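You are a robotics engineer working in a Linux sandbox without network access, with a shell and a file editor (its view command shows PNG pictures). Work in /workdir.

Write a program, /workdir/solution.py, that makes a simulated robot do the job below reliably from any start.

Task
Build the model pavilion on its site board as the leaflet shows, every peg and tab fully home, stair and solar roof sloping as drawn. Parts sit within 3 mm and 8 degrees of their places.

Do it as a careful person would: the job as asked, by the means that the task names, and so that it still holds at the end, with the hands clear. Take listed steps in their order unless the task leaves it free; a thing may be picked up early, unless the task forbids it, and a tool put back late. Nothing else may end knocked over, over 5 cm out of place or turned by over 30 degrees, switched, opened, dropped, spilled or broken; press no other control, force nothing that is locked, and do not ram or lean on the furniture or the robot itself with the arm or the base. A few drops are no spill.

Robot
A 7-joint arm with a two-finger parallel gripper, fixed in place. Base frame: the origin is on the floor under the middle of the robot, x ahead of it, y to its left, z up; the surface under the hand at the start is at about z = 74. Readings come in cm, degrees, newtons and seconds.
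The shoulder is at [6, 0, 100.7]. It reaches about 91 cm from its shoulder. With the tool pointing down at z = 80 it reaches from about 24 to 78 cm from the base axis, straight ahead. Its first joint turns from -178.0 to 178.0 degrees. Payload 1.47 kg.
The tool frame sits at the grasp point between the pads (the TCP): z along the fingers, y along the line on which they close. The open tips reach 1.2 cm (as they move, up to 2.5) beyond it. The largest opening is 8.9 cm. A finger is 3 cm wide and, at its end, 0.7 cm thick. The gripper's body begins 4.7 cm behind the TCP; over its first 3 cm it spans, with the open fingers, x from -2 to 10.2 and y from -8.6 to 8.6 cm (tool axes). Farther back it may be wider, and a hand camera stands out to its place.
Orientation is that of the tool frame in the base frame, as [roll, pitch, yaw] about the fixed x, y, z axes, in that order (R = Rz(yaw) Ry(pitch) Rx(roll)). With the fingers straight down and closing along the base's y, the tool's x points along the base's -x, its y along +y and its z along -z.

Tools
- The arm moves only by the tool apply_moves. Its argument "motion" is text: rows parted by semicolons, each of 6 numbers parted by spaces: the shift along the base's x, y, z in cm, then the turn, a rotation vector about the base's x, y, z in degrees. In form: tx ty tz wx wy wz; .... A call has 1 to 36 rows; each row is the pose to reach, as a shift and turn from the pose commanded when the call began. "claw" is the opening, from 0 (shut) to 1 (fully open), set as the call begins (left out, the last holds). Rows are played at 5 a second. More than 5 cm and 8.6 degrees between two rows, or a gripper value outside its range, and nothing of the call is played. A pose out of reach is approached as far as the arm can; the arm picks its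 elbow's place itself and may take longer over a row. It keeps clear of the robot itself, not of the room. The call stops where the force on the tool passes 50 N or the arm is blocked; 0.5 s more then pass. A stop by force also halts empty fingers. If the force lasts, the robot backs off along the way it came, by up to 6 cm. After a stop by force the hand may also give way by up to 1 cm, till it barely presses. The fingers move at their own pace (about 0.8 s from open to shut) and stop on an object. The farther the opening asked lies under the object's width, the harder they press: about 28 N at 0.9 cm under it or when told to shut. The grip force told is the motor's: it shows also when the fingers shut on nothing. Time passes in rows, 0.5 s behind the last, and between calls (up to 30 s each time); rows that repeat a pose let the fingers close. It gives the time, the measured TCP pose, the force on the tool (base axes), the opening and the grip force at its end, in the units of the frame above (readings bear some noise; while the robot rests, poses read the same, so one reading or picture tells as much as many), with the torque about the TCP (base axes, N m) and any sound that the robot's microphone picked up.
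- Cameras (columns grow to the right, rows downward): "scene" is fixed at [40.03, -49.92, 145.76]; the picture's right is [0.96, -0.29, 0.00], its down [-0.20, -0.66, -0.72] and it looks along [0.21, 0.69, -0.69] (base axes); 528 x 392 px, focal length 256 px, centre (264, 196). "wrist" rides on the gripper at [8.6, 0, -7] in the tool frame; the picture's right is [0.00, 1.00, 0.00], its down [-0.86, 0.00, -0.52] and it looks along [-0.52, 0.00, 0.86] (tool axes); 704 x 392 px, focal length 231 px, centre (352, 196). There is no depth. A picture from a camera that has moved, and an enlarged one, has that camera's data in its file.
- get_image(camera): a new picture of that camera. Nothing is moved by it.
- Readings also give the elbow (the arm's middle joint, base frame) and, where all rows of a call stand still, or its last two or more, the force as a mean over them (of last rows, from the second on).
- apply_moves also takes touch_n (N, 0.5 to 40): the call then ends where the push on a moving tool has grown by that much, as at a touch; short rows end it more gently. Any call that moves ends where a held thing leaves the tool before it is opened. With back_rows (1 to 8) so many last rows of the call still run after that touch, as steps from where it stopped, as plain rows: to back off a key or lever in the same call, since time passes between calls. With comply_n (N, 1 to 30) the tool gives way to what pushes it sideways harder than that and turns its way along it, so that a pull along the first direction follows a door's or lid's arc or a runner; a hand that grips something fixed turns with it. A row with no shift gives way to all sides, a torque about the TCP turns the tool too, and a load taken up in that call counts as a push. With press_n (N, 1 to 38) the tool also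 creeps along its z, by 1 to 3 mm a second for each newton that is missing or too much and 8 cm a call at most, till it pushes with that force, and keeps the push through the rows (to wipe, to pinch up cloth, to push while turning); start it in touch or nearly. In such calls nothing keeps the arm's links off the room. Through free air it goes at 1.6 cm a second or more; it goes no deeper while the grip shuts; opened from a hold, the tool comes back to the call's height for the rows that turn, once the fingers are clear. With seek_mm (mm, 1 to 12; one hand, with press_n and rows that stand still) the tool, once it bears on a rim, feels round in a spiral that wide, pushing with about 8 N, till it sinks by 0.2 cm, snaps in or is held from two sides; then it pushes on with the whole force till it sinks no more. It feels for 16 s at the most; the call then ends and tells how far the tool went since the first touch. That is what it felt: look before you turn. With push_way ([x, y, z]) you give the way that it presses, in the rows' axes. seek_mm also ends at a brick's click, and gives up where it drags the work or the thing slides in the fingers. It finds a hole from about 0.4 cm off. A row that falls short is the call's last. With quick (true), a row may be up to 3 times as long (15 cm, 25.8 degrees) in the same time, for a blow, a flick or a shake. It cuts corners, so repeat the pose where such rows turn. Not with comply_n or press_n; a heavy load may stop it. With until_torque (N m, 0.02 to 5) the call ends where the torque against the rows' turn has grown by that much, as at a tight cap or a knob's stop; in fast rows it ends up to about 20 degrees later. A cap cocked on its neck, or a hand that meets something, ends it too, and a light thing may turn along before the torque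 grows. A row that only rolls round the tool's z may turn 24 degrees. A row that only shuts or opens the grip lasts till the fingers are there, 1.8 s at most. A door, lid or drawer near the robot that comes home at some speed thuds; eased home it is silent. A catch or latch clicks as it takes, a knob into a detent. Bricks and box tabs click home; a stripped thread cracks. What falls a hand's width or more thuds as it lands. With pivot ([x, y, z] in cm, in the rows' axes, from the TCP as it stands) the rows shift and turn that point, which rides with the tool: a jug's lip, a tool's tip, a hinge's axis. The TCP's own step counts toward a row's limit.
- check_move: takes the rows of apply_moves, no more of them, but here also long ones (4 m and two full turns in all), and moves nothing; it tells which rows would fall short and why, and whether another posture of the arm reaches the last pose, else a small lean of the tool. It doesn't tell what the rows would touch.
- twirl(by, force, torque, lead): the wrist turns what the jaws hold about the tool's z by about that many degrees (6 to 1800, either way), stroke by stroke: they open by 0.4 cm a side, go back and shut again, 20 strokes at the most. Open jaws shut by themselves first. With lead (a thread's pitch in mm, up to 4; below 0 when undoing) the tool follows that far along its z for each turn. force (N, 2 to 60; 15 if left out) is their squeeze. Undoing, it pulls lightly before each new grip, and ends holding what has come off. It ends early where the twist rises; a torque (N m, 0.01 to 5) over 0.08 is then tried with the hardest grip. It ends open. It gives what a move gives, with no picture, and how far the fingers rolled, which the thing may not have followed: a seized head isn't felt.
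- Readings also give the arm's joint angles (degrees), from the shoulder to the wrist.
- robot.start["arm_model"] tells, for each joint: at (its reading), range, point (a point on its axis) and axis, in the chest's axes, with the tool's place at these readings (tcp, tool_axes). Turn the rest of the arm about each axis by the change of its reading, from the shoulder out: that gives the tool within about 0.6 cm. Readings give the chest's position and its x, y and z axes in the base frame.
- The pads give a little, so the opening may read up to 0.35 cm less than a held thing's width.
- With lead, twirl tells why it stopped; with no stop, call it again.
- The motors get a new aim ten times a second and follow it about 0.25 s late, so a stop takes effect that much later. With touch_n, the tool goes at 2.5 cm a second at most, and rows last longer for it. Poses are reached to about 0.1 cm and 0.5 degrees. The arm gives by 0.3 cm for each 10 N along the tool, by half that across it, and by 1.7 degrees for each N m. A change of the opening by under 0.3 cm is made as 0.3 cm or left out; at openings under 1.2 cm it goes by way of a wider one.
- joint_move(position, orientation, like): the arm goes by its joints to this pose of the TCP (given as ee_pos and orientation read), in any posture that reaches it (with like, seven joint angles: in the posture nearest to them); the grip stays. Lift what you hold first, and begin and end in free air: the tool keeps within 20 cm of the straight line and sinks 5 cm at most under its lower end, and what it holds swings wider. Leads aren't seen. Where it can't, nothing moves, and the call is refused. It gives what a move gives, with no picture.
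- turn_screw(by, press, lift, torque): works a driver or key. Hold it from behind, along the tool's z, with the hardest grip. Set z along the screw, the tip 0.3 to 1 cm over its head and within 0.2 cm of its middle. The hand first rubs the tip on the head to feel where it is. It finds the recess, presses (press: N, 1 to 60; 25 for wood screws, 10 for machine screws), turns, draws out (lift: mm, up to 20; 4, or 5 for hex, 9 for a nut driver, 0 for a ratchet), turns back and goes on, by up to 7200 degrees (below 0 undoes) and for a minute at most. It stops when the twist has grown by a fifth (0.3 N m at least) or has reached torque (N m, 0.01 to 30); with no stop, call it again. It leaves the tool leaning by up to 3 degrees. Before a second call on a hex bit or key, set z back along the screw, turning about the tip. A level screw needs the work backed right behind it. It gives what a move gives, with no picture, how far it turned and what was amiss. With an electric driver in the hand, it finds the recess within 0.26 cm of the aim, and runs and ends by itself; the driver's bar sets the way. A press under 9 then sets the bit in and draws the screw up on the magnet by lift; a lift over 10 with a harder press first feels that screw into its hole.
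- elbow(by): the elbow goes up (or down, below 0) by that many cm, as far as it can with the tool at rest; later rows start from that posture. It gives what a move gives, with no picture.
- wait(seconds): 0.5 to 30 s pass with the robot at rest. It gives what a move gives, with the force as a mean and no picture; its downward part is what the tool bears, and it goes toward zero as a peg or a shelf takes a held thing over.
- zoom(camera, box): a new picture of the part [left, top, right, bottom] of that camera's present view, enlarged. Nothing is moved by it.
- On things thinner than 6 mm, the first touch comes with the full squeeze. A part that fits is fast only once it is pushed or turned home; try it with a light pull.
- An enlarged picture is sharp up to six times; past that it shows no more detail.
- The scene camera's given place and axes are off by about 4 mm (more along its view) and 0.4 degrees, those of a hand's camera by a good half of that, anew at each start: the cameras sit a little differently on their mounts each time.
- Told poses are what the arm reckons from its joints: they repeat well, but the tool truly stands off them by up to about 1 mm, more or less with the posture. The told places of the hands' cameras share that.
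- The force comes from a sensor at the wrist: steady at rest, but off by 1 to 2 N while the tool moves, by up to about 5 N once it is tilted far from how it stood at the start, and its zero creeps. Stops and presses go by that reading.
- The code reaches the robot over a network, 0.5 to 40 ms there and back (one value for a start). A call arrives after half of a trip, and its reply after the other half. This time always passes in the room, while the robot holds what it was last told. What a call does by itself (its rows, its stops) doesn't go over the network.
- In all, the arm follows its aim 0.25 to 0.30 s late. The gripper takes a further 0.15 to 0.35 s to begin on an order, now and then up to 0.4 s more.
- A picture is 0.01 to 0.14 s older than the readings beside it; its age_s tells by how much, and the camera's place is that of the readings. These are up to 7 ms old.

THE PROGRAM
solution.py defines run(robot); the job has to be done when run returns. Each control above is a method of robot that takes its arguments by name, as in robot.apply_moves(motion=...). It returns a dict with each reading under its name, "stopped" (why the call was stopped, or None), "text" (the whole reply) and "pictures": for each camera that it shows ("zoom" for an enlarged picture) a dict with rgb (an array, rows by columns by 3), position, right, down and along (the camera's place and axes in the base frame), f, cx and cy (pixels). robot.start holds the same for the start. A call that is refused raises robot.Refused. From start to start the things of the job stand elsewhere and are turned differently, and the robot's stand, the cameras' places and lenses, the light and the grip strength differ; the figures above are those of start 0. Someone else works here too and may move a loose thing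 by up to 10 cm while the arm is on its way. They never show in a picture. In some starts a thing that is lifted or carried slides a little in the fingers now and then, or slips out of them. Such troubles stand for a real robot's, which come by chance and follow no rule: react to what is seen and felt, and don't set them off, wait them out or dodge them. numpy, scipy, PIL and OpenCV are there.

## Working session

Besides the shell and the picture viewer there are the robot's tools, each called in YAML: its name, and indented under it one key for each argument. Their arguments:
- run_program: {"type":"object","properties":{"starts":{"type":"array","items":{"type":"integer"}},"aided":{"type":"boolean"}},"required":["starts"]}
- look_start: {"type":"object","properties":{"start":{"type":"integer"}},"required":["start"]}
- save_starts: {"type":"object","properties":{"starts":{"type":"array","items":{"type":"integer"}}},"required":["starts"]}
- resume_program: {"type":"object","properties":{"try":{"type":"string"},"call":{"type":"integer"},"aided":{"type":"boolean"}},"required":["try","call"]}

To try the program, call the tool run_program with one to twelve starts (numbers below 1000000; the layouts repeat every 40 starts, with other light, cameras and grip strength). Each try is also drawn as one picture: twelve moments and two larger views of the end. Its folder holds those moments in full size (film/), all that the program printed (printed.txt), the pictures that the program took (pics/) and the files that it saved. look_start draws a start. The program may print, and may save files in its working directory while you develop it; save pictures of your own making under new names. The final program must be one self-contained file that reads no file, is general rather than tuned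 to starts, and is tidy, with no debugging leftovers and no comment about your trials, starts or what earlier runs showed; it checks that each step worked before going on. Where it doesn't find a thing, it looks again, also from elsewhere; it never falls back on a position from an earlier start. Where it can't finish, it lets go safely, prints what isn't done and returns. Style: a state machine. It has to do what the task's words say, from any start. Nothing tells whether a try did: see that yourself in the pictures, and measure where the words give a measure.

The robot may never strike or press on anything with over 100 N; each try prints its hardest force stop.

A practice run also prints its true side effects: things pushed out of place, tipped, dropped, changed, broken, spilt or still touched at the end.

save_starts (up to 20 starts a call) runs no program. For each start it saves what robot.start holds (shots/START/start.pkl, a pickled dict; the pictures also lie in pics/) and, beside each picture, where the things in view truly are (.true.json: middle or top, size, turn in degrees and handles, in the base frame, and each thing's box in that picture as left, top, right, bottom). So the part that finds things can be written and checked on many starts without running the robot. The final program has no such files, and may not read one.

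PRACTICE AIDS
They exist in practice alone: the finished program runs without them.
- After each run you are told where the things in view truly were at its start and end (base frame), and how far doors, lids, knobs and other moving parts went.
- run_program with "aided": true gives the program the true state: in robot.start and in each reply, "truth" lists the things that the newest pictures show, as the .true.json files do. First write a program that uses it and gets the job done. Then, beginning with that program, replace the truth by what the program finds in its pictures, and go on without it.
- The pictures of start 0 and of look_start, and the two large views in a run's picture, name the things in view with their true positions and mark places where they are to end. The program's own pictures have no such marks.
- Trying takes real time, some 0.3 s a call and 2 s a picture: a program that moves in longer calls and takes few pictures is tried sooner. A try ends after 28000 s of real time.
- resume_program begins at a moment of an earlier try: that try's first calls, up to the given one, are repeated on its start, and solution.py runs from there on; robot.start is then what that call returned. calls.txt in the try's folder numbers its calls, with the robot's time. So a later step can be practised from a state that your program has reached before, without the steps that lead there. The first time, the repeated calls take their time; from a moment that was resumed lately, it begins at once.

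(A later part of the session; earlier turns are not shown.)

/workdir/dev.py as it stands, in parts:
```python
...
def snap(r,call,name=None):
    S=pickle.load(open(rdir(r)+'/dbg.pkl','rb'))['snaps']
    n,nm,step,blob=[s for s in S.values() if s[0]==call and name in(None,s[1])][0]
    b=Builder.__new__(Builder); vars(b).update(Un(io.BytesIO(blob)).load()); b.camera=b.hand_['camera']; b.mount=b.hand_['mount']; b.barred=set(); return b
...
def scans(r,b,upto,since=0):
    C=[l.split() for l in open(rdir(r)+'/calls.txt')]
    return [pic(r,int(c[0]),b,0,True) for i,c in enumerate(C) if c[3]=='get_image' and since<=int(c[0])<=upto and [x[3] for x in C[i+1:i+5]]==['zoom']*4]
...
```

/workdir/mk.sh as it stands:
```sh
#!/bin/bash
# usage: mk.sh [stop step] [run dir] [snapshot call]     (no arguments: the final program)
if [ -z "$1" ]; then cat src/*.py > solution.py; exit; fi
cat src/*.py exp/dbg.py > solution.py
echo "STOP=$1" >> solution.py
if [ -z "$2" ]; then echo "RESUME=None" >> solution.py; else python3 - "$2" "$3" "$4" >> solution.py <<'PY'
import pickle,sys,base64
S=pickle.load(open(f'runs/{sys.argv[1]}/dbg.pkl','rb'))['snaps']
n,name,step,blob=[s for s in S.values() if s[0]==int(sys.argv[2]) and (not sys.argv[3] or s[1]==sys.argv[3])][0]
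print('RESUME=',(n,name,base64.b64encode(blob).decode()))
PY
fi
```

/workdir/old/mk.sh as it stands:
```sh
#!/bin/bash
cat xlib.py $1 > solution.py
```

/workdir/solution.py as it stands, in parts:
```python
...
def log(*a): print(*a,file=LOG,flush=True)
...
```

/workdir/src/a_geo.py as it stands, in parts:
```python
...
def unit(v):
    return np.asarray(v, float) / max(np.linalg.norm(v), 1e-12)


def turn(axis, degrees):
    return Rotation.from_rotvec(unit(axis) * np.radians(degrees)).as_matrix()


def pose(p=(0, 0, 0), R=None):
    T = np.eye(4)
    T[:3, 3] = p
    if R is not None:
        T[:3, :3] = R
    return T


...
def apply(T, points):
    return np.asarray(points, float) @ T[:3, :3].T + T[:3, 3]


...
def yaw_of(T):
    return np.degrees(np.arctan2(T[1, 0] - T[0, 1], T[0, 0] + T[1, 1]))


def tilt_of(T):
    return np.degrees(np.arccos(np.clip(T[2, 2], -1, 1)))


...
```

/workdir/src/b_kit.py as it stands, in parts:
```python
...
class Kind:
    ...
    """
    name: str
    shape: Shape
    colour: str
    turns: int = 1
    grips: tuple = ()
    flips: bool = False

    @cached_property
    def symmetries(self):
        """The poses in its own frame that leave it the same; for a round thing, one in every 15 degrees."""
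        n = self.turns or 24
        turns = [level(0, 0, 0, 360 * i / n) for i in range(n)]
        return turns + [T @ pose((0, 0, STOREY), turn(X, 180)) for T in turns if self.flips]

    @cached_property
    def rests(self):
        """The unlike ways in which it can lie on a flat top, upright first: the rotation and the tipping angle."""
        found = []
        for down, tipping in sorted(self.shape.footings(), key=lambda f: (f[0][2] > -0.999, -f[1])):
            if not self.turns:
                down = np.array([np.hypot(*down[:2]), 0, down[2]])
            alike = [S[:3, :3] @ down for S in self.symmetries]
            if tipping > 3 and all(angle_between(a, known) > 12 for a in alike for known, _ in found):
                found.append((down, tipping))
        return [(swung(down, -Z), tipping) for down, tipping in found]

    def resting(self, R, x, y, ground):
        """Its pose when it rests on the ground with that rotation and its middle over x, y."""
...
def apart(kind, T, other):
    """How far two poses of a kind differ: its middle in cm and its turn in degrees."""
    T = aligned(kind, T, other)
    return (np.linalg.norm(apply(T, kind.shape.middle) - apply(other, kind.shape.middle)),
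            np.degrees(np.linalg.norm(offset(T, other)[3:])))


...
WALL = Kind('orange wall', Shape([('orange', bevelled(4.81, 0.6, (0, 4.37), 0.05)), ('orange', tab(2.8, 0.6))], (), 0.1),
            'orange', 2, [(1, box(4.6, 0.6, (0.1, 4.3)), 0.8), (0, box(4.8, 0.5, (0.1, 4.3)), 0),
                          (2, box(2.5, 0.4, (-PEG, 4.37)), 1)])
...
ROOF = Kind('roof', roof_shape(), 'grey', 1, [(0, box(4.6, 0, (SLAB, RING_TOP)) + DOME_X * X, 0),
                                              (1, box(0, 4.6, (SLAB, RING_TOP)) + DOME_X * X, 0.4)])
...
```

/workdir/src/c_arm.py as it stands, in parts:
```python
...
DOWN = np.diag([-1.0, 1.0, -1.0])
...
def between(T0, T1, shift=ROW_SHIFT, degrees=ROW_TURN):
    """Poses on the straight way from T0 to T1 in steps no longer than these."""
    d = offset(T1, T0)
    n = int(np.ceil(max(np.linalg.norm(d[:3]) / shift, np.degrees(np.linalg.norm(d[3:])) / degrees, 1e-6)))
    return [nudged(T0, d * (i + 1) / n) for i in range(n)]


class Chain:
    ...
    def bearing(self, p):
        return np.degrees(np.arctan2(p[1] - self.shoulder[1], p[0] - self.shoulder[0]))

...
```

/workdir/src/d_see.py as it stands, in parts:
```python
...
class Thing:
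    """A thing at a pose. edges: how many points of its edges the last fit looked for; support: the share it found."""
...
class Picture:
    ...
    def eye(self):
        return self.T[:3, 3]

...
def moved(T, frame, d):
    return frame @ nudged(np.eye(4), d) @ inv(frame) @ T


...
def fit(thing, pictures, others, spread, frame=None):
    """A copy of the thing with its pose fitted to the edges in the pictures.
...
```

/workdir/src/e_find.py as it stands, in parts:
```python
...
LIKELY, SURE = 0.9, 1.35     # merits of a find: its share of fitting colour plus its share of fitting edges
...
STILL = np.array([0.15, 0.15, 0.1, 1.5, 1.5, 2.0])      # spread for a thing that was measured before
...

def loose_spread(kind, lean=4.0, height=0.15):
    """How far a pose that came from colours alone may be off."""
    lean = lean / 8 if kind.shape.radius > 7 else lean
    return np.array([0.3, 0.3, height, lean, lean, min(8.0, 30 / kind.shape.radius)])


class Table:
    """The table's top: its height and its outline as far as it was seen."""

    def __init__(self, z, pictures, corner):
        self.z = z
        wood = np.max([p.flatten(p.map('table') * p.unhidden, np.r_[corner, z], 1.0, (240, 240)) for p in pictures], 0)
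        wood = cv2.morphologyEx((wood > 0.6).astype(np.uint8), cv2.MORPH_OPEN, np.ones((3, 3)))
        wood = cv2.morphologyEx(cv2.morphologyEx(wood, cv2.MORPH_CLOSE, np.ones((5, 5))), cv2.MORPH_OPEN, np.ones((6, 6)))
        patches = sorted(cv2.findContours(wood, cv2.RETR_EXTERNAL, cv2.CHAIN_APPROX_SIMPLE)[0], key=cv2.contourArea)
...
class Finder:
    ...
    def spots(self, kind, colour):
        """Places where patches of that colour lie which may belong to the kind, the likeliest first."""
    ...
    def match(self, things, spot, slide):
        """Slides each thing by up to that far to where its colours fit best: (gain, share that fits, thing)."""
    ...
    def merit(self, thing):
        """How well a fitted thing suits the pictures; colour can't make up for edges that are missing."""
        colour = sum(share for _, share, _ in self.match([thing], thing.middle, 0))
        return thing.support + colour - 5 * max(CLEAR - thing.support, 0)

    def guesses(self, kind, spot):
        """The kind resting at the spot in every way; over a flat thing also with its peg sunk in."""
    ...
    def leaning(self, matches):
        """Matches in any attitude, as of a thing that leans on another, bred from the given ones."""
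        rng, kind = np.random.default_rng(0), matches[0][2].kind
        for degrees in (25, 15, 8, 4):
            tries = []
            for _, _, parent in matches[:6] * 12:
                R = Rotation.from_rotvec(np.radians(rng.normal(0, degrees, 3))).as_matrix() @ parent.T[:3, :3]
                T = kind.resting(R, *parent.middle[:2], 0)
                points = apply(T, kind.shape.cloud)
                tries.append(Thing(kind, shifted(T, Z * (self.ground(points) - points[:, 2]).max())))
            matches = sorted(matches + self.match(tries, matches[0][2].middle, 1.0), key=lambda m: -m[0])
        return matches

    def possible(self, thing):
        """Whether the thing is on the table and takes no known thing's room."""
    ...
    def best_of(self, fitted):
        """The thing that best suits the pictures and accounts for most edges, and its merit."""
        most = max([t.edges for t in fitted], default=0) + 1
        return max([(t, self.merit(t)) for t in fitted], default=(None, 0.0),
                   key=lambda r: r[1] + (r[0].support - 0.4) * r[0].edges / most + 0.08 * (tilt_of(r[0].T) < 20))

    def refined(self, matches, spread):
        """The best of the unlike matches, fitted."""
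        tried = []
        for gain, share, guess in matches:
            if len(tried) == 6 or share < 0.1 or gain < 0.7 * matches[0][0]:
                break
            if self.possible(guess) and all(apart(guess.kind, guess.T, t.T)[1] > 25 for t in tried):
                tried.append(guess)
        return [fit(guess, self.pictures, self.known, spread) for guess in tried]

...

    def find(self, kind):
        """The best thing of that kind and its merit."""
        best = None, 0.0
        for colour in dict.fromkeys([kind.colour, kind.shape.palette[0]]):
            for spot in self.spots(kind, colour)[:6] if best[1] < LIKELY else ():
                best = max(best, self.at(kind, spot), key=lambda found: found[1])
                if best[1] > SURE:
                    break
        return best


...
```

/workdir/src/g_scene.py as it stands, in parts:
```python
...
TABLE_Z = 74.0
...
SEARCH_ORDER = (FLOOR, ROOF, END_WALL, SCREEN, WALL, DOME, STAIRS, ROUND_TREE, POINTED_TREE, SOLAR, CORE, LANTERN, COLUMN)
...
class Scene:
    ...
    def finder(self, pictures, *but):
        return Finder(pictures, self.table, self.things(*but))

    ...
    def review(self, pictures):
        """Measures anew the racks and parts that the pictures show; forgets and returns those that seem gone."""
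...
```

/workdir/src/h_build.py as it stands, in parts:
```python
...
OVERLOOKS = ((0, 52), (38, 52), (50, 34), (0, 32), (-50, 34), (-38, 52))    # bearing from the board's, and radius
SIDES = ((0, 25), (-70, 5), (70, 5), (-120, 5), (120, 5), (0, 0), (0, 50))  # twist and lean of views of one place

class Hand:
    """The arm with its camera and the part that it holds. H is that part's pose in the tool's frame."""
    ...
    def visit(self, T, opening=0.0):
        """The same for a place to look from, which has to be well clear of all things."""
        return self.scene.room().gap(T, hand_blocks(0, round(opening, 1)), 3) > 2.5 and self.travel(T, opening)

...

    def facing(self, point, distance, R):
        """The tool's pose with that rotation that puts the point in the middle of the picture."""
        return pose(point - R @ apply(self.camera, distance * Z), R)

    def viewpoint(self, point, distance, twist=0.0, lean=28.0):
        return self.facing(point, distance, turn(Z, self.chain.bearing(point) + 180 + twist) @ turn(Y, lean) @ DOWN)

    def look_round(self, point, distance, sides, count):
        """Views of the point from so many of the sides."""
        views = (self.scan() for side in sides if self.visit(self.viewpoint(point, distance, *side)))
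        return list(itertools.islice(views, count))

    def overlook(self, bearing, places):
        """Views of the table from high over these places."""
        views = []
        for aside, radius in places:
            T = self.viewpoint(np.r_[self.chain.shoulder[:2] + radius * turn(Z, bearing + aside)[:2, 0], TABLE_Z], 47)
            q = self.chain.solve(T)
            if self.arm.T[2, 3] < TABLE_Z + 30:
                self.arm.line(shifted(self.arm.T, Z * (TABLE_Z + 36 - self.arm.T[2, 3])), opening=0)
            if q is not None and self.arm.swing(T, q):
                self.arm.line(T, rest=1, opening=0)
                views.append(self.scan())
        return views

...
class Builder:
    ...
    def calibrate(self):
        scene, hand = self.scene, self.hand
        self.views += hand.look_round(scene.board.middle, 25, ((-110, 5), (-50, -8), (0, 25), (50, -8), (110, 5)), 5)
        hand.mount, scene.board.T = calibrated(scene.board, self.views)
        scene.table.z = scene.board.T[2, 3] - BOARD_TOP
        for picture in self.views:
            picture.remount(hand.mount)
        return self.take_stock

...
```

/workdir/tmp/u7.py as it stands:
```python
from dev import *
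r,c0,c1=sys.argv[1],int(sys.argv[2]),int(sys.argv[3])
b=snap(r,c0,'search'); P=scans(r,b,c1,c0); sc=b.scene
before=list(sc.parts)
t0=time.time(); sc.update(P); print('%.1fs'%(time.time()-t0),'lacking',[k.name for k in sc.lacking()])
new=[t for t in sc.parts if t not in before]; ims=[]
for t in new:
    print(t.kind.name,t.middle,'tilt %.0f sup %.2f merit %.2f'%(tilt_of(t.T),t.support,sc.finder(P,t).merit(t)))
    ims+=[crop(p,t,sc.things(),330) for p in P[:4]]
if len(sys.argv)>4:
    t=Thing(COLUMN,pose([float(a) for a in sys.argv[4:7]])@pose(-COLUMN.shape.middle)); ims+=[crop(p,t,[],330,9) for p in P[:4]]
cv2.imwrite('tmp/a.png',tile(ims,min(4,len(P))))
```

View /workdir/tmp/b.png

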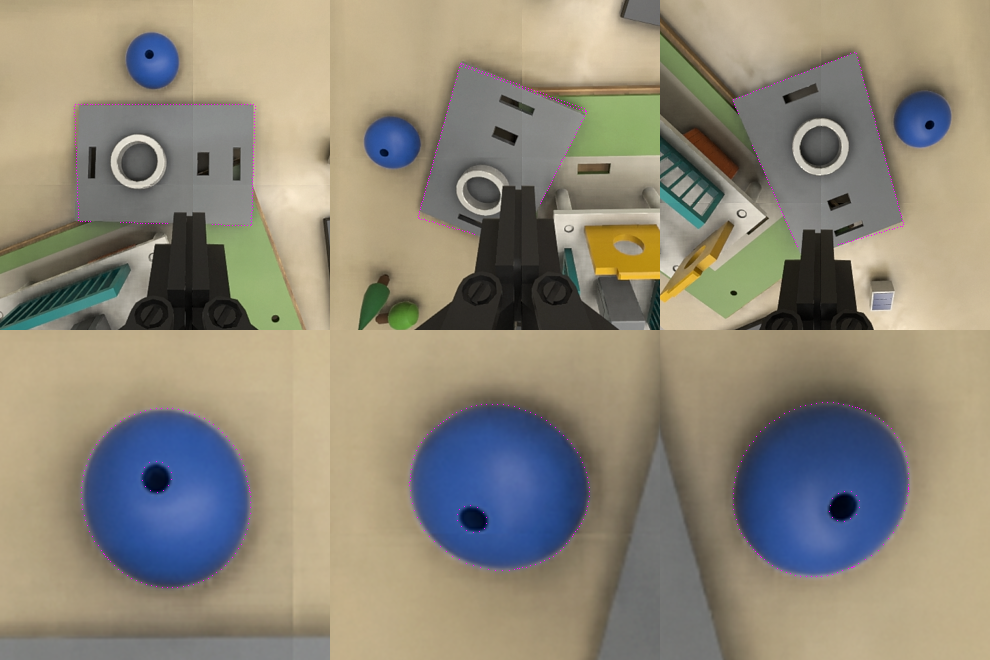

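```bash
cd /workdir && cat > tmp/u8.py <<'E'
from dev import *
r,c0,c1='021_start8',517,538
b=snap(r,c0,'search'); P=scans(r,b,c1,c0); sc=b.scene
sc.review(P); f=sc.finder(P); kind=ROOF
spot=f.spots(kind,'grey')[0]; print(spot)
M=f.match(list(f.guesses(kind,spot)),spot,0.7*kind.shape.radius+1.2)
def show(t): return '%s yaw %.0f tilt %.1f sup %.2f n %.0f merit %.2f'%(t.middle,yaw_of(t.T),tilt_of(t.T),t.support,t.edges,f.merit(t))
L=f.leaning(M)
for g,s,t in L[:5]: print('%.0f %.2f'%(g,s),show(t),f.possible(t))
for name,ms in(('flat',M),('lean',L)):
  for sp in (loose_spread(kind),loose_spread(kind,7,.4),np.array([.4,.4,.5,3,3,3]),np.array([.5,.5,.6,5,5,3])):
    t0=time.time(); F=f.refined(ms,sp); print(name,sp,'%.1fs'%(time.time()-t0))
    for t in F: print('    ',show(t))
E
python3 tmp/u8.py
```

```text
[45.52  35.812 74.884]
1380 0.74 [47.089 35.812 76.057] yaw 167 tilt 162.9 sup 0.00 n 0 merit -2.37 True
1328 0.75 [47.089 35.812 74.884] yaw 0 tilt 180.0 sup 0.00 n 0 merit -2.35 False
1328 0.75 [47.089 35.812 74.884] yaw 0 tilt 180.0 sup 0.00 n 0 merit -2.35 False
1311 0.73 [47.089 35.812 75.465] yaw -55 tilt 163.2 sup 0.00 n 0 merit -2.36 True
1292 0.72 [47.089 35.812 75.442] yaw -25 tilt 168.2 sup 0.00 n 0 merit -2.40 True
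flat [0.3   0.3   0.15  0.5   0.5   3.186] 0.1s
flat [0.3   0.3   0.4   0.875 0.875 3.186] 0.1s
flat [0.4 0.4 0.5 3.  3.  3. ] 0.1s
flat [0.5 0.5 0.6 5.  5.  3. ] 0.1s
lean [0.3   0.3   0.15  0.5   0.5   3.186] 1.5s
     [46.948 35.553 75.501] yaw 159 tilt 163.4 sup 0.74 n 559 merit 1.51
     [46.928 35.579 75.527] yaw -53 tilt 163.6 sup 0.59 n 563 merit 1.20
     [47.442 34.453 79.026] yaw 17 tilt 145.8 sup 0.30 n 538 merit -0.80
     [47.229 35.259 77.543] yaw 123 tilt 143.7 sup 0.15 n 645 merit -1.69
     [46.446 35.182 80.758] yaw 116 tilt 154.6 sup 0.32 n 505 merit -0.84
     [47.464 36.367 78.352] yaw 55 tilt 150.4 sup 0.33 n 559 merit -0.65
lean [0.3   0.3   0.4   0.875 0.875 3.186] 1.4s
     [46.935 35.533 75.323] yaw 158 tilt 165.1 sup 0.79 n 560 merit 1.57
     [46.942 35.553 75.456] yaw -35 tilt 163.6 sup 0.76 n 560 merit 1.55
     [46.959 35.157 78.451] yaw 16 tilt 145.4 sup 0.36 n 509 merit -0.45
     [47.152 35.138 77.526] yaw 122 tilt 143.7 sup 0.16 n 662 merit -1.60
     [46.387 35.183 81.12 ] yaw 117 tilt 154.1 sup 0.34 n 505 merit -0.75
     [47.46  36.365 78.34 ] yaw 55 tilt 150.5 sup 0.34 n 559 merit -0.59
lean [0.4 0.4 0.5 3.  3.  3. ] 1.3s
     [46.917 35.506 75.116] yaw 170 tilt 169.7 sup 0.95 n 565 merit 1.73
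     [46.917 35.506 75.115] yaw -11 tilt 169.7 sup 0.95 n 565 merit 1.73
     [47.326 34.498 78.992] yaw 7 tilt 145.8 sup 0.30 n 543 merit -0.83
     [47.257 35.484 77.567] yaw 108 tilt 149.2 sup 0.42 n 697 merit 0.08
     [46.978 34.656 79.828] yaw 119 tilt 147.1 sup 0.35 n 540 merit -0.60
     [47.444 36.286 78.151] yaw 53 tilt 151.9 sup 0.34 n 564 merit -0.56
lean [0.5 0.5 0.6 5.  5.  3. ] 1.3s
     [46.917 35.506 75.113] yaw 170 tilt 169.8 sup 0.95 n 565 merit 1.74
     [46.917 35.506 75.112] yaw -10 tilt 169.8 sup 0.95 n 565 merit 1.74
     [47.125 34.82  78.178] yaw -6 tilt 144.5 sup 0.31 n 541 merit -0.71
     [46.961 35.57  75.643] yaw 149 tilt 161.8 sup 0.75 n 558 merit 1.52
     [46.918 34.664 80.153] yaw 119 tilt 146.7 sup 0.33 n 538 merit -0.70
     [47.136 36.051 76.943] yaw 30 tilt 156.3 sup 0.38 n 539 merit -0.18
```

```bash
cd /workdir && python3 - <<'E'
from tmp.edit import *
f='src/b_kit.py'
sub(f,'''    @cached_property
    def rests(self):''','''    @cached_property
    def lookalikes(self):
        """The poses in its own frame in which only its main body looks the same, so that it may be mistaken."""
        (low, high), poses = self.shape.blocks[0], [np.eye(4)]
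        if self.turns and self.shape.solids[0].hull.volume > 0.5 * sum(s.hull.volume for s in self.shape.solids):
            for R in Rotation.create_group('O').as_matrix():
                T = pose((low + high) / 2, R) @ pose(-(low + high) / 2)
                if np.allclose(np.abs(R @ (high - low)), high - low, 0.15) and all(apart(self, T, P)[1] > 10 for P in poses):
                    poses.append(T)
        return poses[1:]

    @cached_property
    def rests(self):''')
f='src/e_find.py'
between(f,"def loose_spread(","class Table",'''def loose_spread(kind, leaning):
    """How far a pose that came from colours alone may be off."""
    large = kind.shape.radius > 7
    lean = (4.0 if large else 7.0) if leaning else (0.5 if large else 4.0)
    return np.array([0.3, 0.3, 0.4 if leaning else 0.15, lean, lean, min(8.0, 30 / kind.shape.radius)])


def unlike(things, degrees, count):
    """The first so many of the things that are turned from each other by more than that."""
    found = []
    for thing in things:
        if len(found) < count and all(apart(thing.kind, thing.T, other.T)[1] > degrees for other in found):
            found.append(thing)
    return found


''')
sub(f,'''            tries = []
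            for _, _, parent in matches[:6] * 12:
''','''            tries, best = [], [thing for _, _, thing in matches[:60]]
            for parent in (best[:3] + unlike(best, 40, 4)) * 12:
''')
between(f,"    def refined(self","    def find(self",'''    def refined(self, matches, leaning):
        """The best of the unlike matches, fitted."""
        good = (t for gain, share, t in matches[:80] if share > 0.1 and gain > 0.7 * matches[0][0] and self.possible(t))
        return [fit(t, self.pictures, self.known, loose_spread(t.kind, leaning)) for t in unlike(good, 25, 6)]

    def at(self, kind, spot):
        """The best thing of that kind near the spot and its merit."""
        matches = self.match(list(self.guesses(kind, spot)), spot, 0.7 * kind.shape.radius + 1.2)
        fitted = self.refined(matches, False)
        best, merit = self.best_of(fitted)
        if (merit < LIKELY or best.support < 0.8) and kind.shape.radius < 12 and matches and matches[0][1] > 0.2:
            best, merit = self.best_of(fitted + self.refined(self.leaning(matches), True))
        return self.confirm(best) if best and best.support > 0.45 and kind.shape.radius < 12 else (best, merit)

    def confirm(self, thing):
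        """The thing measured anew, or a likelier turn of it at the same place, and its merit."""
        others = [Thing(thing.kind, thing.T @ T) for T in thing.kind.lookalikes]
        others = [t for t in others if apply(t.T, t.kind.shape.points)[:, 2].min() > self.table.z - 0.3 and self.possible(t)]
        return self.best_of([fit(t, self.pictures, self.known, STILL) for t in [thing] + others])

''')
E
python3 - <<'E'
from dev import *
for k in SEARCH_ORDER: print(k.name,len(k.lookalikes),end='; ')
E
python3 tmp/u7.py 021_start8 517 538;  python3 tmp/u7.py 021_start0 121 142; cat tmp/t3.py | head -40
```

```text
upper floor 1; roof 3; yellow end wall 0; window screen 1; orange wall 3; dome 0; stair 0; round tree 0; pointed tree 0; solar roof 3; lift core 3; lantern 0; column 0; 10.9s lacking []
roof [47.031 35.693 76.283] tilt 11 sup 0.91 merit 1.64
dome [53.389 41.86  75.611] tilt 1 sup 0.92 merit 1.70
23.0s lacking []
upper floor [40.824 62.449 76.453] tilt 0 sup 0.93 merit 1.43
orange wall [17.448 45.934 77.181] tilt 32 sup 0.63 merit 1.01
orange wall [19.547 44.071 76.782] tilt 29 sup 0.85 merit 1.29
exec(open('dev.py').read())
for s in map(int,sys.argv[1:]):
    P=survey_pics(f'runs/008_start{s}/sv.pkl')
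    tb=Table(74.0,P,np.array([-100,-120.]))
    sc,lf=find_leaflet(P,tb,np.array([6,0,100])); out=[]
    K=[lf]; t0=time.time()
    for k in (BOARD,RACK_A,RACK_B,FLOOR,ROOF,DOME,STAIRS,ROUND_TREE,ROUND_TREE,POINTED_TREE,SOLAR,CORE,LANTERN):
        F=Finder(P,tb,K)
        if k in RACKED:
            pl=[(kk,level(x,y,0)) for kk,x,y in RACKED[k]]; t,m=F.find(loaded(k,pl))
            if m>LIKELY: K+=[Thing(k,t.T)]+[Thing(kk,t.T@T) for kk,T in pl]
        else:
            t,m=F.find(k)
            if m>LIKELY: K.append(t)
        out.append(f'{k.name[:7]} {m:.2f}'+(f' T{tilt_of(t.T):.0f}' if t and tilt_of(t.T)>5 else ''))
    print(s,'; '.join(out),round(time.time()-t0))
    names={k:n for n,k in globals().items() if isinstance(k,Kind) and n.isupper()}
    pickle.dump((tb.outline,[(names[t.kind],t.T) for t in K]),open(f'tmp/w{s}.pkl','wb'))
```

View /workdir/tmp/a.png

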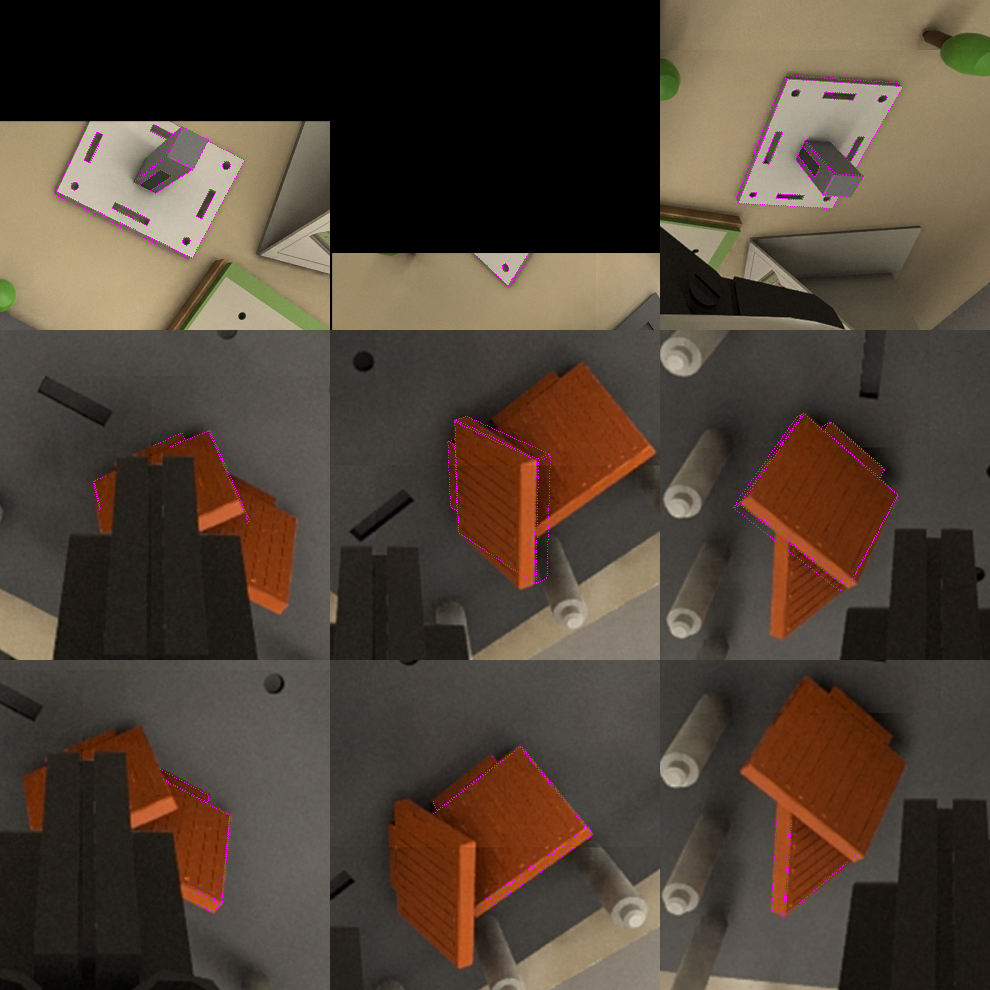

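```bash
cd /workdir && cat > tmp/u8.py <<'E'
from dev import *
r,c0,c1='021_start0',121,142
b=snap(r,c0,'search'); P=scans(r,b,c1,c0); sc=b.scene
sc.review(P); f=sc.finder(P); kind=WALL
def show(t): return '%s yaw %.0f tilt %.1f sup %.2f n %.0f merit %.2f'%(t.middle,yaw_of(t.T),tilt_of(t.T),t.support,t.edges,f.merit(t))
t,m=f.find(kind); print(show(t))
rng=np.random.default_rng(0)
for sp in ([.3,.3,.4,7,7,8],[.4,.4,.6,10,10,10],[.2,.2,.2,4,4,4]):
    u=t
    for i in range(3):
        u=fit(u,P,f.known,np.array(sp)); print(sp,show(u))
for i in range(8):
    d=rng.normal(size=6)*[.3,.3,.3,.1,.1,.1]
    u=fit(Thing(kind,moved(t.T,pose(t.middle),d)),P,f.known,loose_spread(kind,True)); print(show(u))
E
python3 tmp/u8.py
```

```text
[17.448 45.934 77.181] yaw 11 tilt 31.8 sup 0.63 n 987 merit 1.24
[0.3, 0.3, 0.4, 7, 7, 8] [17.392 46.149 77.294] yaw 11 tilt 24.0 sup 0.74 n 939 merit 1.37
[0.3, 0.3, 0.4, 7, 7, 8] [17.392 46.149 77.294] yaw 11 tilt 24.0 sup 0.73 n 939 merit 1.37
[0.3, 0.3, 0.4, 7, 7, 8] [17.392 46.149 77.295] yaw 11 tilt 24.0 sup 0.73 n 938 merit 1.37
[0.4, 0.4, 0.6, 10, 10, 10] [17.392 46.149 77.295] yaw 11 tilt 24.0 sup 0.73 n 938 merit 1.37
[0.4, 0.4, 0.6, 10, 10, 10] [17.392 46.149 77.295] yaw 11 tilt 24.0 sup 0.73 n 938 merit 1.37
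[0.4, 0.4, 0.6, 10, 10, 10] [17.392 46.149 77.295] yaw 11 tilt 24.0 sup 0.73 n 938 merit 1.37
[0.2, 0.2, 0.2, 4, 4, 4] [17.45  45.938 77.189] yaw 11 tilt 31.8 sup 0.65 n 987 merit 1.25
[0.2, 0.2, 0.2, 4, 4, 4] [17.392 46.149 77.293] yaw 11 tilt 24.0 sup 0.73 n 939 merit 1.37
[0.2, 0.2, 0.2, 4, 4, 4] [17.392 46.149 77.295] yaw 11 tilt 24.0 sup 0.73 n 938 merit 1.37
[17.392 46.149 77.295] yaw 11 tilt 24.0 sup 0.73 n 938 merit 1.37
[17.392 46.149 77.295] yaw 11 tilt 24.0 sup 0.73 n 938 merit 1.37
[17.391 46.149 77.293] yaw 11 tilt 24.0 sup 0.73 n 938 merit 1.37
[17.392 46.149 77.294] yaw 11 tilt 24.0 sup 0.74 n 939 merit 1.37
[17.392 46.149 77.294] yaw 11 tilt 24.0 sup 0.73 n 938 merit 1.37
[17.391 46.149 77.294] yaw 11 tilt 24.0 sup 0.73 n 938 merit 1.37
[17.392 46.149 77.293] yaw 11 tilt 24.0 sup 0.74 n 939 merit 1.37
[17.393 46.149 77.295] yaw 11 tilt 24.0 sup 0.73 n 939 merit 1.37
```

```bash
cd /workdir && python3 - <<'E'
from tmp.edit import *
f='src/e_find.py'
sub(f,'''        return self.confirm(best) if best and best.support > 0.45 and kind.shape.radius < 12 else (best, merit)
''','''        if best is None or best.support < 0.45 or kind.shape.radius > 12:
            return best, merit
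        return self.confirm(max(best, fit(best, self.pictures, self.known, loose_spread(kind, True)), key=lambda t: t.support))
''')
f='src/h_build.py'
between(f,"    def facing(self","    def look_round",'''    def facing(self, point, distance, R, high=0.25):
        """The tool's pose with that rotation that shows the point in the picture, high over the finger tips."""
        return pose(point - R @ apply(self.camera, distance * unit((0, -high, 1))), R)

    def attitude(self, point, twist=0.0, lean=28.0):
        """A rotation of the tool for looking at the point; these defaults look straight down."""
        return turn(Z, self.chain.bearing(point) + 180 + twist) @ turn(Y, lean) @ DOWN

''')
sub(f,"self.visit(self.viewpoint(point, distance, *side)))","self.visit(self.facing(point, distance, self.attitude(point, *side))))")
sub(f,'''            T = self.viewpoint(np.r_[self.chain.shoulder[:2] + radius * turn(Z, bearing + aside)[:2, 0], TABLE_Z], 47)
''','''            point = np.r_[self.chain.shoulder[:2] + radius * turn(Z, bearing + aside)[:2, 0], TABLE_Z]
            T = self.facing(point, 47, self.attitude(point), 0.0)
''')
E
python3 - <<'E'
from dev import *
b=snap('021_start0',121,'search'); h=Hand.__new__(Hand); h.camera=b.camera; h.chain=b.chain
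p=np.array([50.,0,76])
for side in SIDES+((-110,5),(-50,-8)):
    for high in (0,0.25):
        T=h.facing(p,26,h.attitude(p,*side),high); print(side,high,'eye',(T@h.camera)[:3,3]-p,'tcp',T[:3,3]-p,end=' | ')
    print()
E
```

```text
(0, 25) 0 eye [ 2.754  0.022 25.854] tcp [-2.097  0.026 15.835] | (0, 25) 0.25 eye [-3.599  0.03  25.75 ] tcp [-8.449  0.034 15.731] | 
(-70, 5) 0 eye [  3.928 -10.734  23.353] tcp [ 1.202 -3.229 15.597] | (-70, 5) 0.25 eye [ 1.882 -5.088 25.428] tcp [-0.845  2.416 17.672] | 
(70, 5) 0 eye [ 3.89  10.748 23.353] tcp [ 1.155  3.246 15.597] | (70, 5) 0.25 eye [ 1.829  5.107 25.428] tcp [-0.906 -2.394 17.672] | 
(-120, 5) 0 eye [-5.697 -9.909 23.353] tcp [-1.701 -2.997 15.597] | (-120, 5) 0.25 eye [-2.688 -4.712 25.428] tcp [ 1.308  2.2   17.672] | 
(120, 5) 0 eye [-5.733  9.889 23.353] tcp [-1.744  2.972 15.597] | (120, 5) 0.25 eye [-2.737  4.684 25.428] tcp [ 1.251 -2.233 17.672] | 
(0, 0) 0 eye [13.422  0.02  22.268] tcp [ 4.792  0.025 15.238] | (0, 0) 0.25 eye [ 7.621  0.028 24.858] tcp [-1.009  0.032 17.828] | 
(0, 50) 0 eye [-8.431  0.025 24.595] tcp [-8.593  0.028 13.465] | (0, 50) 0.25 eye [-14.144   0.033  21.816] tcp [-14.306   0.035  10.686] | 
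(-110, 5) 0 eye [ -3.89  -10.748  23.353] tcp [-1.155 -3.246 15.597] | (-110, 5) 0.25 eye [-1.829 -5.107 25.428] tcp [ 0.906  2.394 17.672] | 
(-50, -8) 0 eye [ 10.55  -12.543  20.183] tcp [ 4.432 -5.244 14.422] | (-50, -8) 0.25 eye [ 7.095 -8.414 23.556] tcp [ 0.977 -1.114 17.795] | 
```

```bash
cd /workdir && python3 - <<'E'
from tmp.edit import *
f='src/h_build.py'
sub(f,"SIDES = ((0, 25), (-70, 5), (70, 5), (-120, 5), (120, 5), (0, 0), (0, 50))","SIDES = ((0, 25), (-70, -6), (70, -6), (-120, -6), (120, -6), (0, -8), (0, 40))")
sub(f,"((-110, 5), (-50, -8), (0, 25), (50, -8), (110, 5))","((-110, -5), (-50, -12), (0, 25), (50, -12), (110, -5))")
E
./mk.sh 20; echo "DROPP=0.45; SEED=1" >> solution.py; python3 -c "import solution"; cat > sm.sh <<'E'
#!/bin/bash
# sm.sh run step-from step-to [width]: the log of some steps, without calls and good fits
awk -v a=$2 -v b=$3 '/^\[/{s=$3} s>=a&&s<=b' runs/$1*/log.txt | grep -v '^   #' | grep -v '^\[\(approach\|pick\|carry\|align\|release\|check\|insert\)' | grep -v 'fit\[.*sup=\(0.[89]\|1.0\)' | grep -v 'verify\[.*sup 0.[789].*off \[0.[01]' | grep -v 'gone\[find_parts' | sed 's/  */ /g; s/\[ /[/g; s/ \]/]/g; s/stopped in row//; s/; the commanded pose is//' | cut -c1-${4:-165}
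E
chmod +x sm.sh
```

```text
(no output)
```

run_program:
  starts: [3,6,7,9]

```text
start 3: the program ran to its end; ended at 1461 s after 1063 calls; force stops 0; side effects: none; picture: runs/022_start3/film.png
truly, at the start (base frame, cm): model site board middle [52.2, 2.2, 74.9], turned 3.0 degrees; grey lift core middle [35.3, 12.5, 76.5], turned 97.0 degrees; white column middle [32.5, 36.0, 77.2], turned -90.0 degrees; white column middle [32.5, 31.0, 77.2], turned -90.0 degrees; white column middle [32.5, 26.0, 77.2], turned -90.0 degrees; white column middle [32.5, 21.0, 77.2], turned -90.0 degrees; orange wall middle [38.0, 35.0, 76.9], turned -90.0 degrees; yellow end wall middle [41.5, -20.5, 77.2], turned -90.0 degrees; teal window screen middle [35.8, -24.0, 76.9], turned -90.0 degrees; round tree middle [32.6, 46.7, 76.8], turned -119.0 degrees; orange wall middle [38.0, 27.8, 76.9], turned -90.0 degrees; yellow end wall middle [41.5, -25.0, 77.2], turned -90.0 degrees; teal window screen middle [31.8, -24.0, 76.9], turned -90.0 degrees; round tree middle [50.8, 32.2, 76.8], turned -93.0 degrees; pointed tree middle [28.3, 30.2, 77.5], turned -149.0 degrees; red stair middle [32.3, -48.6, 76.8], turned 67.0 degrees
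truly, at the end (base frame, cm): model site board middle [52.2, 2.2, 74.9], turned 3.0 degrees; orange wall middle [51.1, 7.7, 77.7], turned 4.0 degrees; yellow end wall middle [43.3, 3.2, 83.0], turned 3.0 degrees; teal window screen middle [49.4, 7.5, 82.7], turned 4.0 degrees; round tree middle [44.1, -5.3, 78.0], turned 93.0 degrees; yellow end wall middle [56.1, 3.9, 83.0], turned 3.0 degrees; round tree middle [55.1, -4.6, 78.0], turned 141.0 degrees; pointed tree middle [63.4, -2.6, 78.7], turned 113.0 degrees; red stair middle [58.4, 5.3, 78.0], turned 4.0 degrees; solar roof middle [53.2, 3.8, 86.4], turned 3.0 degrees; gold lantern middle [47.7, 3.5, 90.1], turned 48.0 degrees; white upper floor middle [49.6, 3.6, 82.7], turned -177.0 degrees; grey roof middle [49.7, 3.5, 86.1], turned 3.0 degrees; blue dome middle [47.7, 3.5, 87.8], turned 105.0 degrees; leaflet middle [82.6, -1.5, 87.3], turned -95.0 degrees; model parts holder middle [38.0, 28.5, 74.5], turned -90.0 degrees
built 20 real 1728 s 0:reco 0:sear 1:hops3 2:reco 2:sear 3:reco 3:sear 3:sear 3:sear 4:reco 4:sear 5:reco 5:sear 6:reco 6:sear 6:hops4 6:sear 11:reco 11:sear 15:reco 15:sear 17:reco 17:sear 17:lay_ 18:reco 18:sear 19:lay_

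start 6: the program ran to its end; ended at 644 s after 464 calls; force stops 0; side effects: none; picture: runs/022_start6/film.png
truly, at the start (base frame, cm): model site board middle [54.2, 32.7, 74.9], turned -49.0 degrees; grey lift core middle [41.9, 17.6, 76.5], turned -91.0 degrees; white column middle [11.4, 45.7, 77.2], turned -46.0 degrees; white column middle [14.9, 42.0, 77.2], turned -46.0 degrees; white column middle [18.3, 38.4, 77.2], turned -46.0 degrees; white column middle [21.8, 34.8, 77.2], turned -46.0 degrees; orange wall middle [16.1, 48.7, 76.9], turned -46.0 degrees; yellow end wall middle [62.6, 11.0, 77.2], turned -48.0 degrees; teal window screen middle [60.8, 4.6, 76.9], turned -48.0 degrees; round tree middle [33.6, 24.2, 76.8], turned 147.0 degrees; orange wall middle [21.1, 43.5, 76.9], turned -46.0 degrees; yellow end wall middle [65.6, 7.7, 77.2], turned -48.0 degrees; teal window screen middle [57.8, 1.9, 76.9], turned -48.0 degrees; round tree middle [10.7, 60.9, 76.8], turned 96.0 degrees; pointed tree middle [43.3, 56.5, 77.5], turned -145.0 degrees; red stair middle [79.3, -6.5, 76.8], turned 2.0 degrees
truly, at the end (base frame, cm): model site board middle [54.2, 32.6, 74.9], turned -49.0 degrees; white column middle [60.9, 33.3, 78.0], turned -169.0 degrees; white column middle [54.9, 28.1, 78.0], turned -76.0 degrees; orange wall middle [57.9, 36.8, 77.7], turned -49.0 degrees; yellow end wall middle [49.5, 40.3, 83.0], turned 131.0 degrees; teal window screen middle [61.6, 11.7, 77.4], turned -48.0 degrees; round tree middle [33.6, 24.2, 76.8], turned 147.0 degrees; orange wall middle [49.5, 34.2, 77.7], turned -49.0 degrees; yellow end wall middle [57.9, 30.6, 83.0], turned 131.0 degrees; teal window screen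 middle [56.6, 21.3, 76.1], turned -32.0 degrees; round tree middle [10.7, 60.9, 76.8], turned 96.0 degrees; pointed tree middle [43.3, 56.5, 77.5], turned -145.0 degrees; red stair middle [79.3, -6.5, 76.8], turned 2.0 degrees; solar roof middle [52.9, 10.9, 75.1], turned 162.0 degrees; gold lantern middle [73.4, -11.0, 75.2], turned -85.0 degrees; white upper floor middle [53.7, 35.5, 82.7], turned 131.0 degrees
Not done, as the window screen was not found: window screen, window screen, roof, dome, solar roof, lantern, stair, pointed tree, round tree, round tree
built 10 real 821 s 6:reco 6:sear 9:reco 9:sear 9:hops5 10:reco 10:sear 10:set_ 10:set_ 10:set_ 10:set_ 10:set_ 10:set_ 10:set_ 10:reco 10:sear 10:sear

start 7: the program ran to its end; ended at 2942 s after 2135 calls; force stops 0; side effects: none; picture: runs/022_start7/film.png
truly, at the start (base frame, cm): model site board middle [45.2, -3.7, 74.9], turned 1.0 degrees; grey lift core middle [27.2, -9.6, 76.5], turned -149.0 degrees; white column middle [33.8, 31.1, 77.2], turned -93.0 degrees; white column middle [33.5, 26.1, 77.2], turned -93.0 degrees; white column middle [33.3, 21.1, 77.2], turned -93.0 degrees; white column middle [33.0, 16.1, 77.2], turned -93.0 degrees; orange wall middle [39.2, 29.8, 76.9], turned -93.0 degrees; yellow end wall middle [41.1, -24.8, 77.2], turned -96.0 degrees; teal window screen middle [35.1, -27.7, 76.9], turned -96.0 degrees; round tree middle [35.6, 37.7, 76.8], turned 153.0 degrees; orange wall middle [38.8, 22.6, 76.9], turned -93.0 degrees; yellow end wall middle [40.7, -29.3, 77.2], turned -96.0 degrees; teal window screen middle [31.1, -27.3, 76.9], turned -96.0 degrees; round tree middle [27.2, 27.8, 76.8], turned -94.0 degrees; pointed tree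 middle [27.3, 8.9, 77.5], turned -91.0 degrees; red stair middle [46.6, -45.9, 76.8], turned 97.0 degrees
truly, at the end (base frame, cm): model site board middle [45.2, -3.7, 74.9], turned 1.0 degrees; white column middle [36.3, -6.3, 78.0], turned -149.0 degrees; white column middle [49.2, -6.1, 78.0], turned -135.0 degrees; orange wall middle [44.4, 1.8, 77.7], turned 1.0 degrees; yellow end wall middle [36.3, -2.3, 83.0], turned 1.0 degrees; teal window screen middle [42.6, 1.8, 82.7], turned 1.0 degrees; round tree middle [35.6, 37.7, 76.8], turned 153.0 degrees; orange wall middle [40.9, -6.2, 77.7], turned -179.0 degrees; yellow end wall middle [49.1, -2.2, 83.0], turned 1.0 degrees; teal window screen middle [42.8, -6.2, 82.7], turned 1.0 degrees; round tree middle [27.2, 27.8, 76.8], turned -94.0 degrees; pointed tree middle [27.3, 8.9, 77.5], turned -91.0 degrees; red stair middle [46.6, -45.9, 76.8], turned 97.0 degrees; solar roof middle [25.9, -49.5, 75.1], turned 166.0 degrees; gold lantern middle [46.7, -16.3, 75.2], turned -11.0 degrees; white upper floor middle [42.7, -2.2, 82.7], turned -179.0 degrees
Not done, as the solar roof would not go home: solar roof, lantern, stair, pointed tree, round tree, round tree
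built 14 real 4018 s 0:reco 0:sear 0:lay_ 2:reco 2:sear 4:reco 4:sear 8:reco 8:sear 11:reco 11:sear 13:back 13:sear 13:reco 13:sear 14:reco 14:sear 14:sear 14:sear 14:sear 14:sear 14:sear 14:sear 14:sear 14:sear 14:sear 14:sear 14:sear 14:sear 14:sear 14:sear 14:sear

start 9: the program ran to its end; ended at 1439 s after 943 calls; force stops 0; side effects: none; picture: runs/022_start9/film.png
truly, at the start (base frame, cm): model site board middle [45.2, -4.4, 74.9], turned 91.0 degrees; grey lift core middle [25.3, 8.9, 76.5], turned 29.0 degrees; orange wall middle [34.2, 29.6, 76.9], turned -89.0 degrees; yellow end wall middle [35.7, -22.6, 77.2], turned -90.0 degrees; teal window screen middle [30.0, -26.2, 76.9], turned -90.0 degrees; round tree middle [41.2, 34.8, 76.8], turned -12.0 degrees; orange wall middle [34.3, 22.4, 76.9], turned -89.0 degrees; yellow end wall middle [35.7, -27.1, 77.2], turned -90.0 degrees; teal window screen middle [26.0, -26.2, 76.9], turned -90.0 degrees; round tree middle [35.1, 40.3, 76.8], turned 46.0 degrees; pointed tree middle [30.4, 5.6, 77.5], turned 146.0 degrees; red stair middle [27.4, -11.9, 76.8], turned -115.0 degrees; solar roof middle [47.4, -48.8, 75.1], turned 167.0 degrees; gold lantern middle [53.8, -35.2, 75.2], turned -19.0 degrees; white upper floor middle [55.2, 26.3, 76.5], turned -70.0 degrees; grey roof middle [51.4, -25.7, 74.9], turned 4.0 degrees
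truly, at the end (base frame, cm): model site board middle [45.2, -4.4, 74.9], turned 91.0 degrees; white column middle [40.0, -13.4, 78.0], turned -164.0 degrees; white column middle [39.6, -0.6, 78.0], turned 152.0 degrees; orange wall middle [39.7, -5.2, 77.7], turned -89.0 degrees; yellow end wall middle [43.7, -0.5, 83.0], turned 91.0 degrees; teal window screen middle [33.1, -11.6, 74.3], turned -90.0 degrees; round tree middle [41.2, 34.8, 76.8], turned -12.0 degrees; yellow end wall middle [44.0, -13.3, 83.0], turned -89.0 degrees; teal window screen middle [39.9, -7.0, 82.7], turned -89.0 degrees; round tree middle [35.1, 40.3, 76.8], turned 46.0 degrees; pointed tree middle [23.3, 8.6, 75.0], turned 15.0 degrees; red stair middle [60.9, 24.5, 76.8], turned -66.0 degrees; solar roof middle [47.4, -48.8, 75.1], turned 167.0 degrees; gold lantern middle [53.8, -35.2, 75.2], turned -19.0 degrees; white upper floor middle [43.8, -6.9, 82.7], turned -89.0 degrees; grey roof middle [51.5, -25.8, 74.9], turned 4.0 degrees
Not done, as there is no way to take the window screen: window screen, roof, dome, solar roof, lantern, stair, pointed tree, round tree, round tree
built 11 real 2090 s 0:sear 0:reco 0:sear 3:reco 3:sear 4:hops4 5:reco 5:sear 6:sear 6:lay_ 6:reco 6:sear 7:back 7:sear 7:reco 7:sear 6:lay_ 6:sear 8:reco 8:sear 10:reco 10:sear 11:lay_ 11:sear 11:sear
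```

```bash
cd /workdir; ./sm.sh 022_start6 10 10 | head -40; echo ======; ./sm.sh 022_start7 14 14 | head -24; echo =====; ./sm.sh 022_start9 11 11 | head -30
```

```text
 fit[confirm] #389 window screen: d=[0.02 -0.05 0.] r=[0.17 -0.29 0.63] sup=0.69 n=492 at [60.75 4.52 79.33] tilt 179.7
 !! made drop [61.51, 11.75, 86.75]
[recover] step 10 call 397 t=548 real=715
[search] step 10 call 399 t=555 real=717
[choose] step 10 call 410 t=571 real=730
 grasp window screen G [0. 0. 4.89] z [0. 0. -1.] w 0.6 costs 0.51 0.09 0.90 play 1.3 0.9 lean 0>0 seat
 fit[confirm] #414 window screen: d=[-0.04 -0.03 -0.09] r=[0.25 0.24 0.22] sup=0.69 n=507 at [57.76 1.85 79.24] tilt 179.9
[set_aside] step 10 call 423 t=593 real=756
[set_aside] step 10 call 425 t=595 real=760
[set_aside] step 10 call 427 t=597 real=764
[set_aside] step 10 call 429 t=599 real=767
[set_aside] step 10 call 431 t=601 real=770
[set_aside] step 10 call 433 t=603 real=774
[set_aside] step 10 call 435 t=605 real=777
[let_down] step 10 call 435 t=605 real=778
[recover] step 10 call 436 t=612 real=790
[search] step 10 call 438 t=615 real=798
[choose] step 10 call 449 t=630 real=810
[search] step 10 call 449 t=630 real=810
[choose] step 10 call 460 t=643 real=821
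[finish] step 10 call 460 t=643 real=821
======
 fit[confirm] #621 solar roof: d=[0.46 -0.16 -0.03] r=[-0.99 0.82 -0.08] sup=0.39 n=550 at [30.73 -50.21 76.34] tilt 178.7
 fit[confirm] #621 solar roof: d=[0.31 -0.13 0.01] r=[-0.45 2.7 -0.91] sup=0.41 n=550 at [30.58 -50.18 76.38] tilt 177.4
 fit[confirm] #621 solar roof: d=[0.07 -0.09 -0.12] r=[0.67 -0.54 0.35] sup=0.65 n=671 at [30.35 -50.15 74.54] tilt 0.9
 !! made drop [33.08, -47.52, 84.49]
[recover] step 14 call 629 t=865 real=1004
[search] step 14 call 631 t=872 real=1006
 find solar roof: 0.00 4.9s
 find solar roof: 0.00 11.7s
 find solar roof: 0.00 4.5s
 fit[at] #716 solar roof: d=[0. 0.01 0.01] r=[0.15 -0.16 0.08] sup=0.70 n=190 at [25.41 -49.46 75.21] tilt 85.7
 fit[confirm] #716 solar roof: d=[-0. 0. -0.] r=[0.14 -0.13 0.06] sup=0.71 n=190 at [25.41 -49.47 75.21] tilt 85.8
 fit[at] #716 solar roof: d=[0.08 -0.21 -0.17] r=[3.14 -2.45 0.39] sup=0.75 n=88 at [35.77 -2.55 76.94] tilt 73.1
 fit[confirm] #716 solar roof: d=[0. -0. -0.] r=[0.11 -0.08 -0.] sup=0.75 n=88 at [35.77 -2.56 76.94] tilt 73.0
 fit[confirm] #716 solar roof: d=[-0.03 -0.02 -0.01] r=[-0. 0.09 -0.13] sup=0.75 n=17 at [37.36 -2.56 77.42] tilt 106.8
 fit[confirm] #716 solar roof: d=[0. 0. 0.] r=[0. 0. 0.] sup=0.00 n=0 at [37.39 -2.54 77.44] tilt 106.9
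 fit[confirm] #716 solar roof: d=[0.01 -0. -0.03] r=[0.12 -0.14 -0.04] sup=0.73 n=96 at [35.78 -2.55 76.92] tilt 72.9
 fit[at] #716 solar roof: d=[-0.01 0.07 0.09] r=[-1.07 -0.17 -0.54] sup=0.66 n=228 at [25.72 -50.81 75.46] tilt 166.1
 fit[confirm] #716 solar roof: d=[0. 0.02 0.02] r=[0.02 -0.11 -0.] sup=0.67 n=225 at [25.73 -50.86 75.39] tilt 165.2
 find solar roof: 1.07 [25.81 -50.73 74.84] yaw 129 tilt 165 sup 0.67 11.6s
[choose] step 14 call 716 t=954 real=1127
 grasp solar roof G [0. 2.21 -1.61] z [0. -0.71 0.71] w 2.4 costs 1.60 2.91 2.36 play 1.3 1.3 lean 31>45 rest [59.12 -33.86 75.79] [-0. -1. -0.]
 fit[confirm] #724 solar roof: d=[-0.13 0.02 -0.05] r=[-0.3 0.69 -1.98] sup=0.42 n=821 at [25.61 -50.84 75.34] tilt 165.8
[search] step 14 call 724 t=991 real=1201
 fit[at] #745 solar roof: d=[0.01 0.01 -0.01] r=[1.58 0.02 1.19] sup=0.60 n=171 at [32.41 -3.62 76.5] tilt 42.6
=====
[lay_down] step 11 call 888 t=1299 real=1767
 fit[check] #894 stair: d=[-0. -0.06 0.02] r=[0.04 0.14 -0.07] sup=0.77 n=510 at [60.82 24.37 74.5] tilt 0.1
[choose] step 11 call 894 t=1307 real=1773
[search] step 11 call 894 t=1307 real=1850
[choose] step 11 call 916 t=1359 real=1885
[search] step 11 call 916 t=1359 real=1964
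[choose] step 11 call 938 t=1408 real=1997
[finish] step 11 call 938 t=1408 real=2076
```

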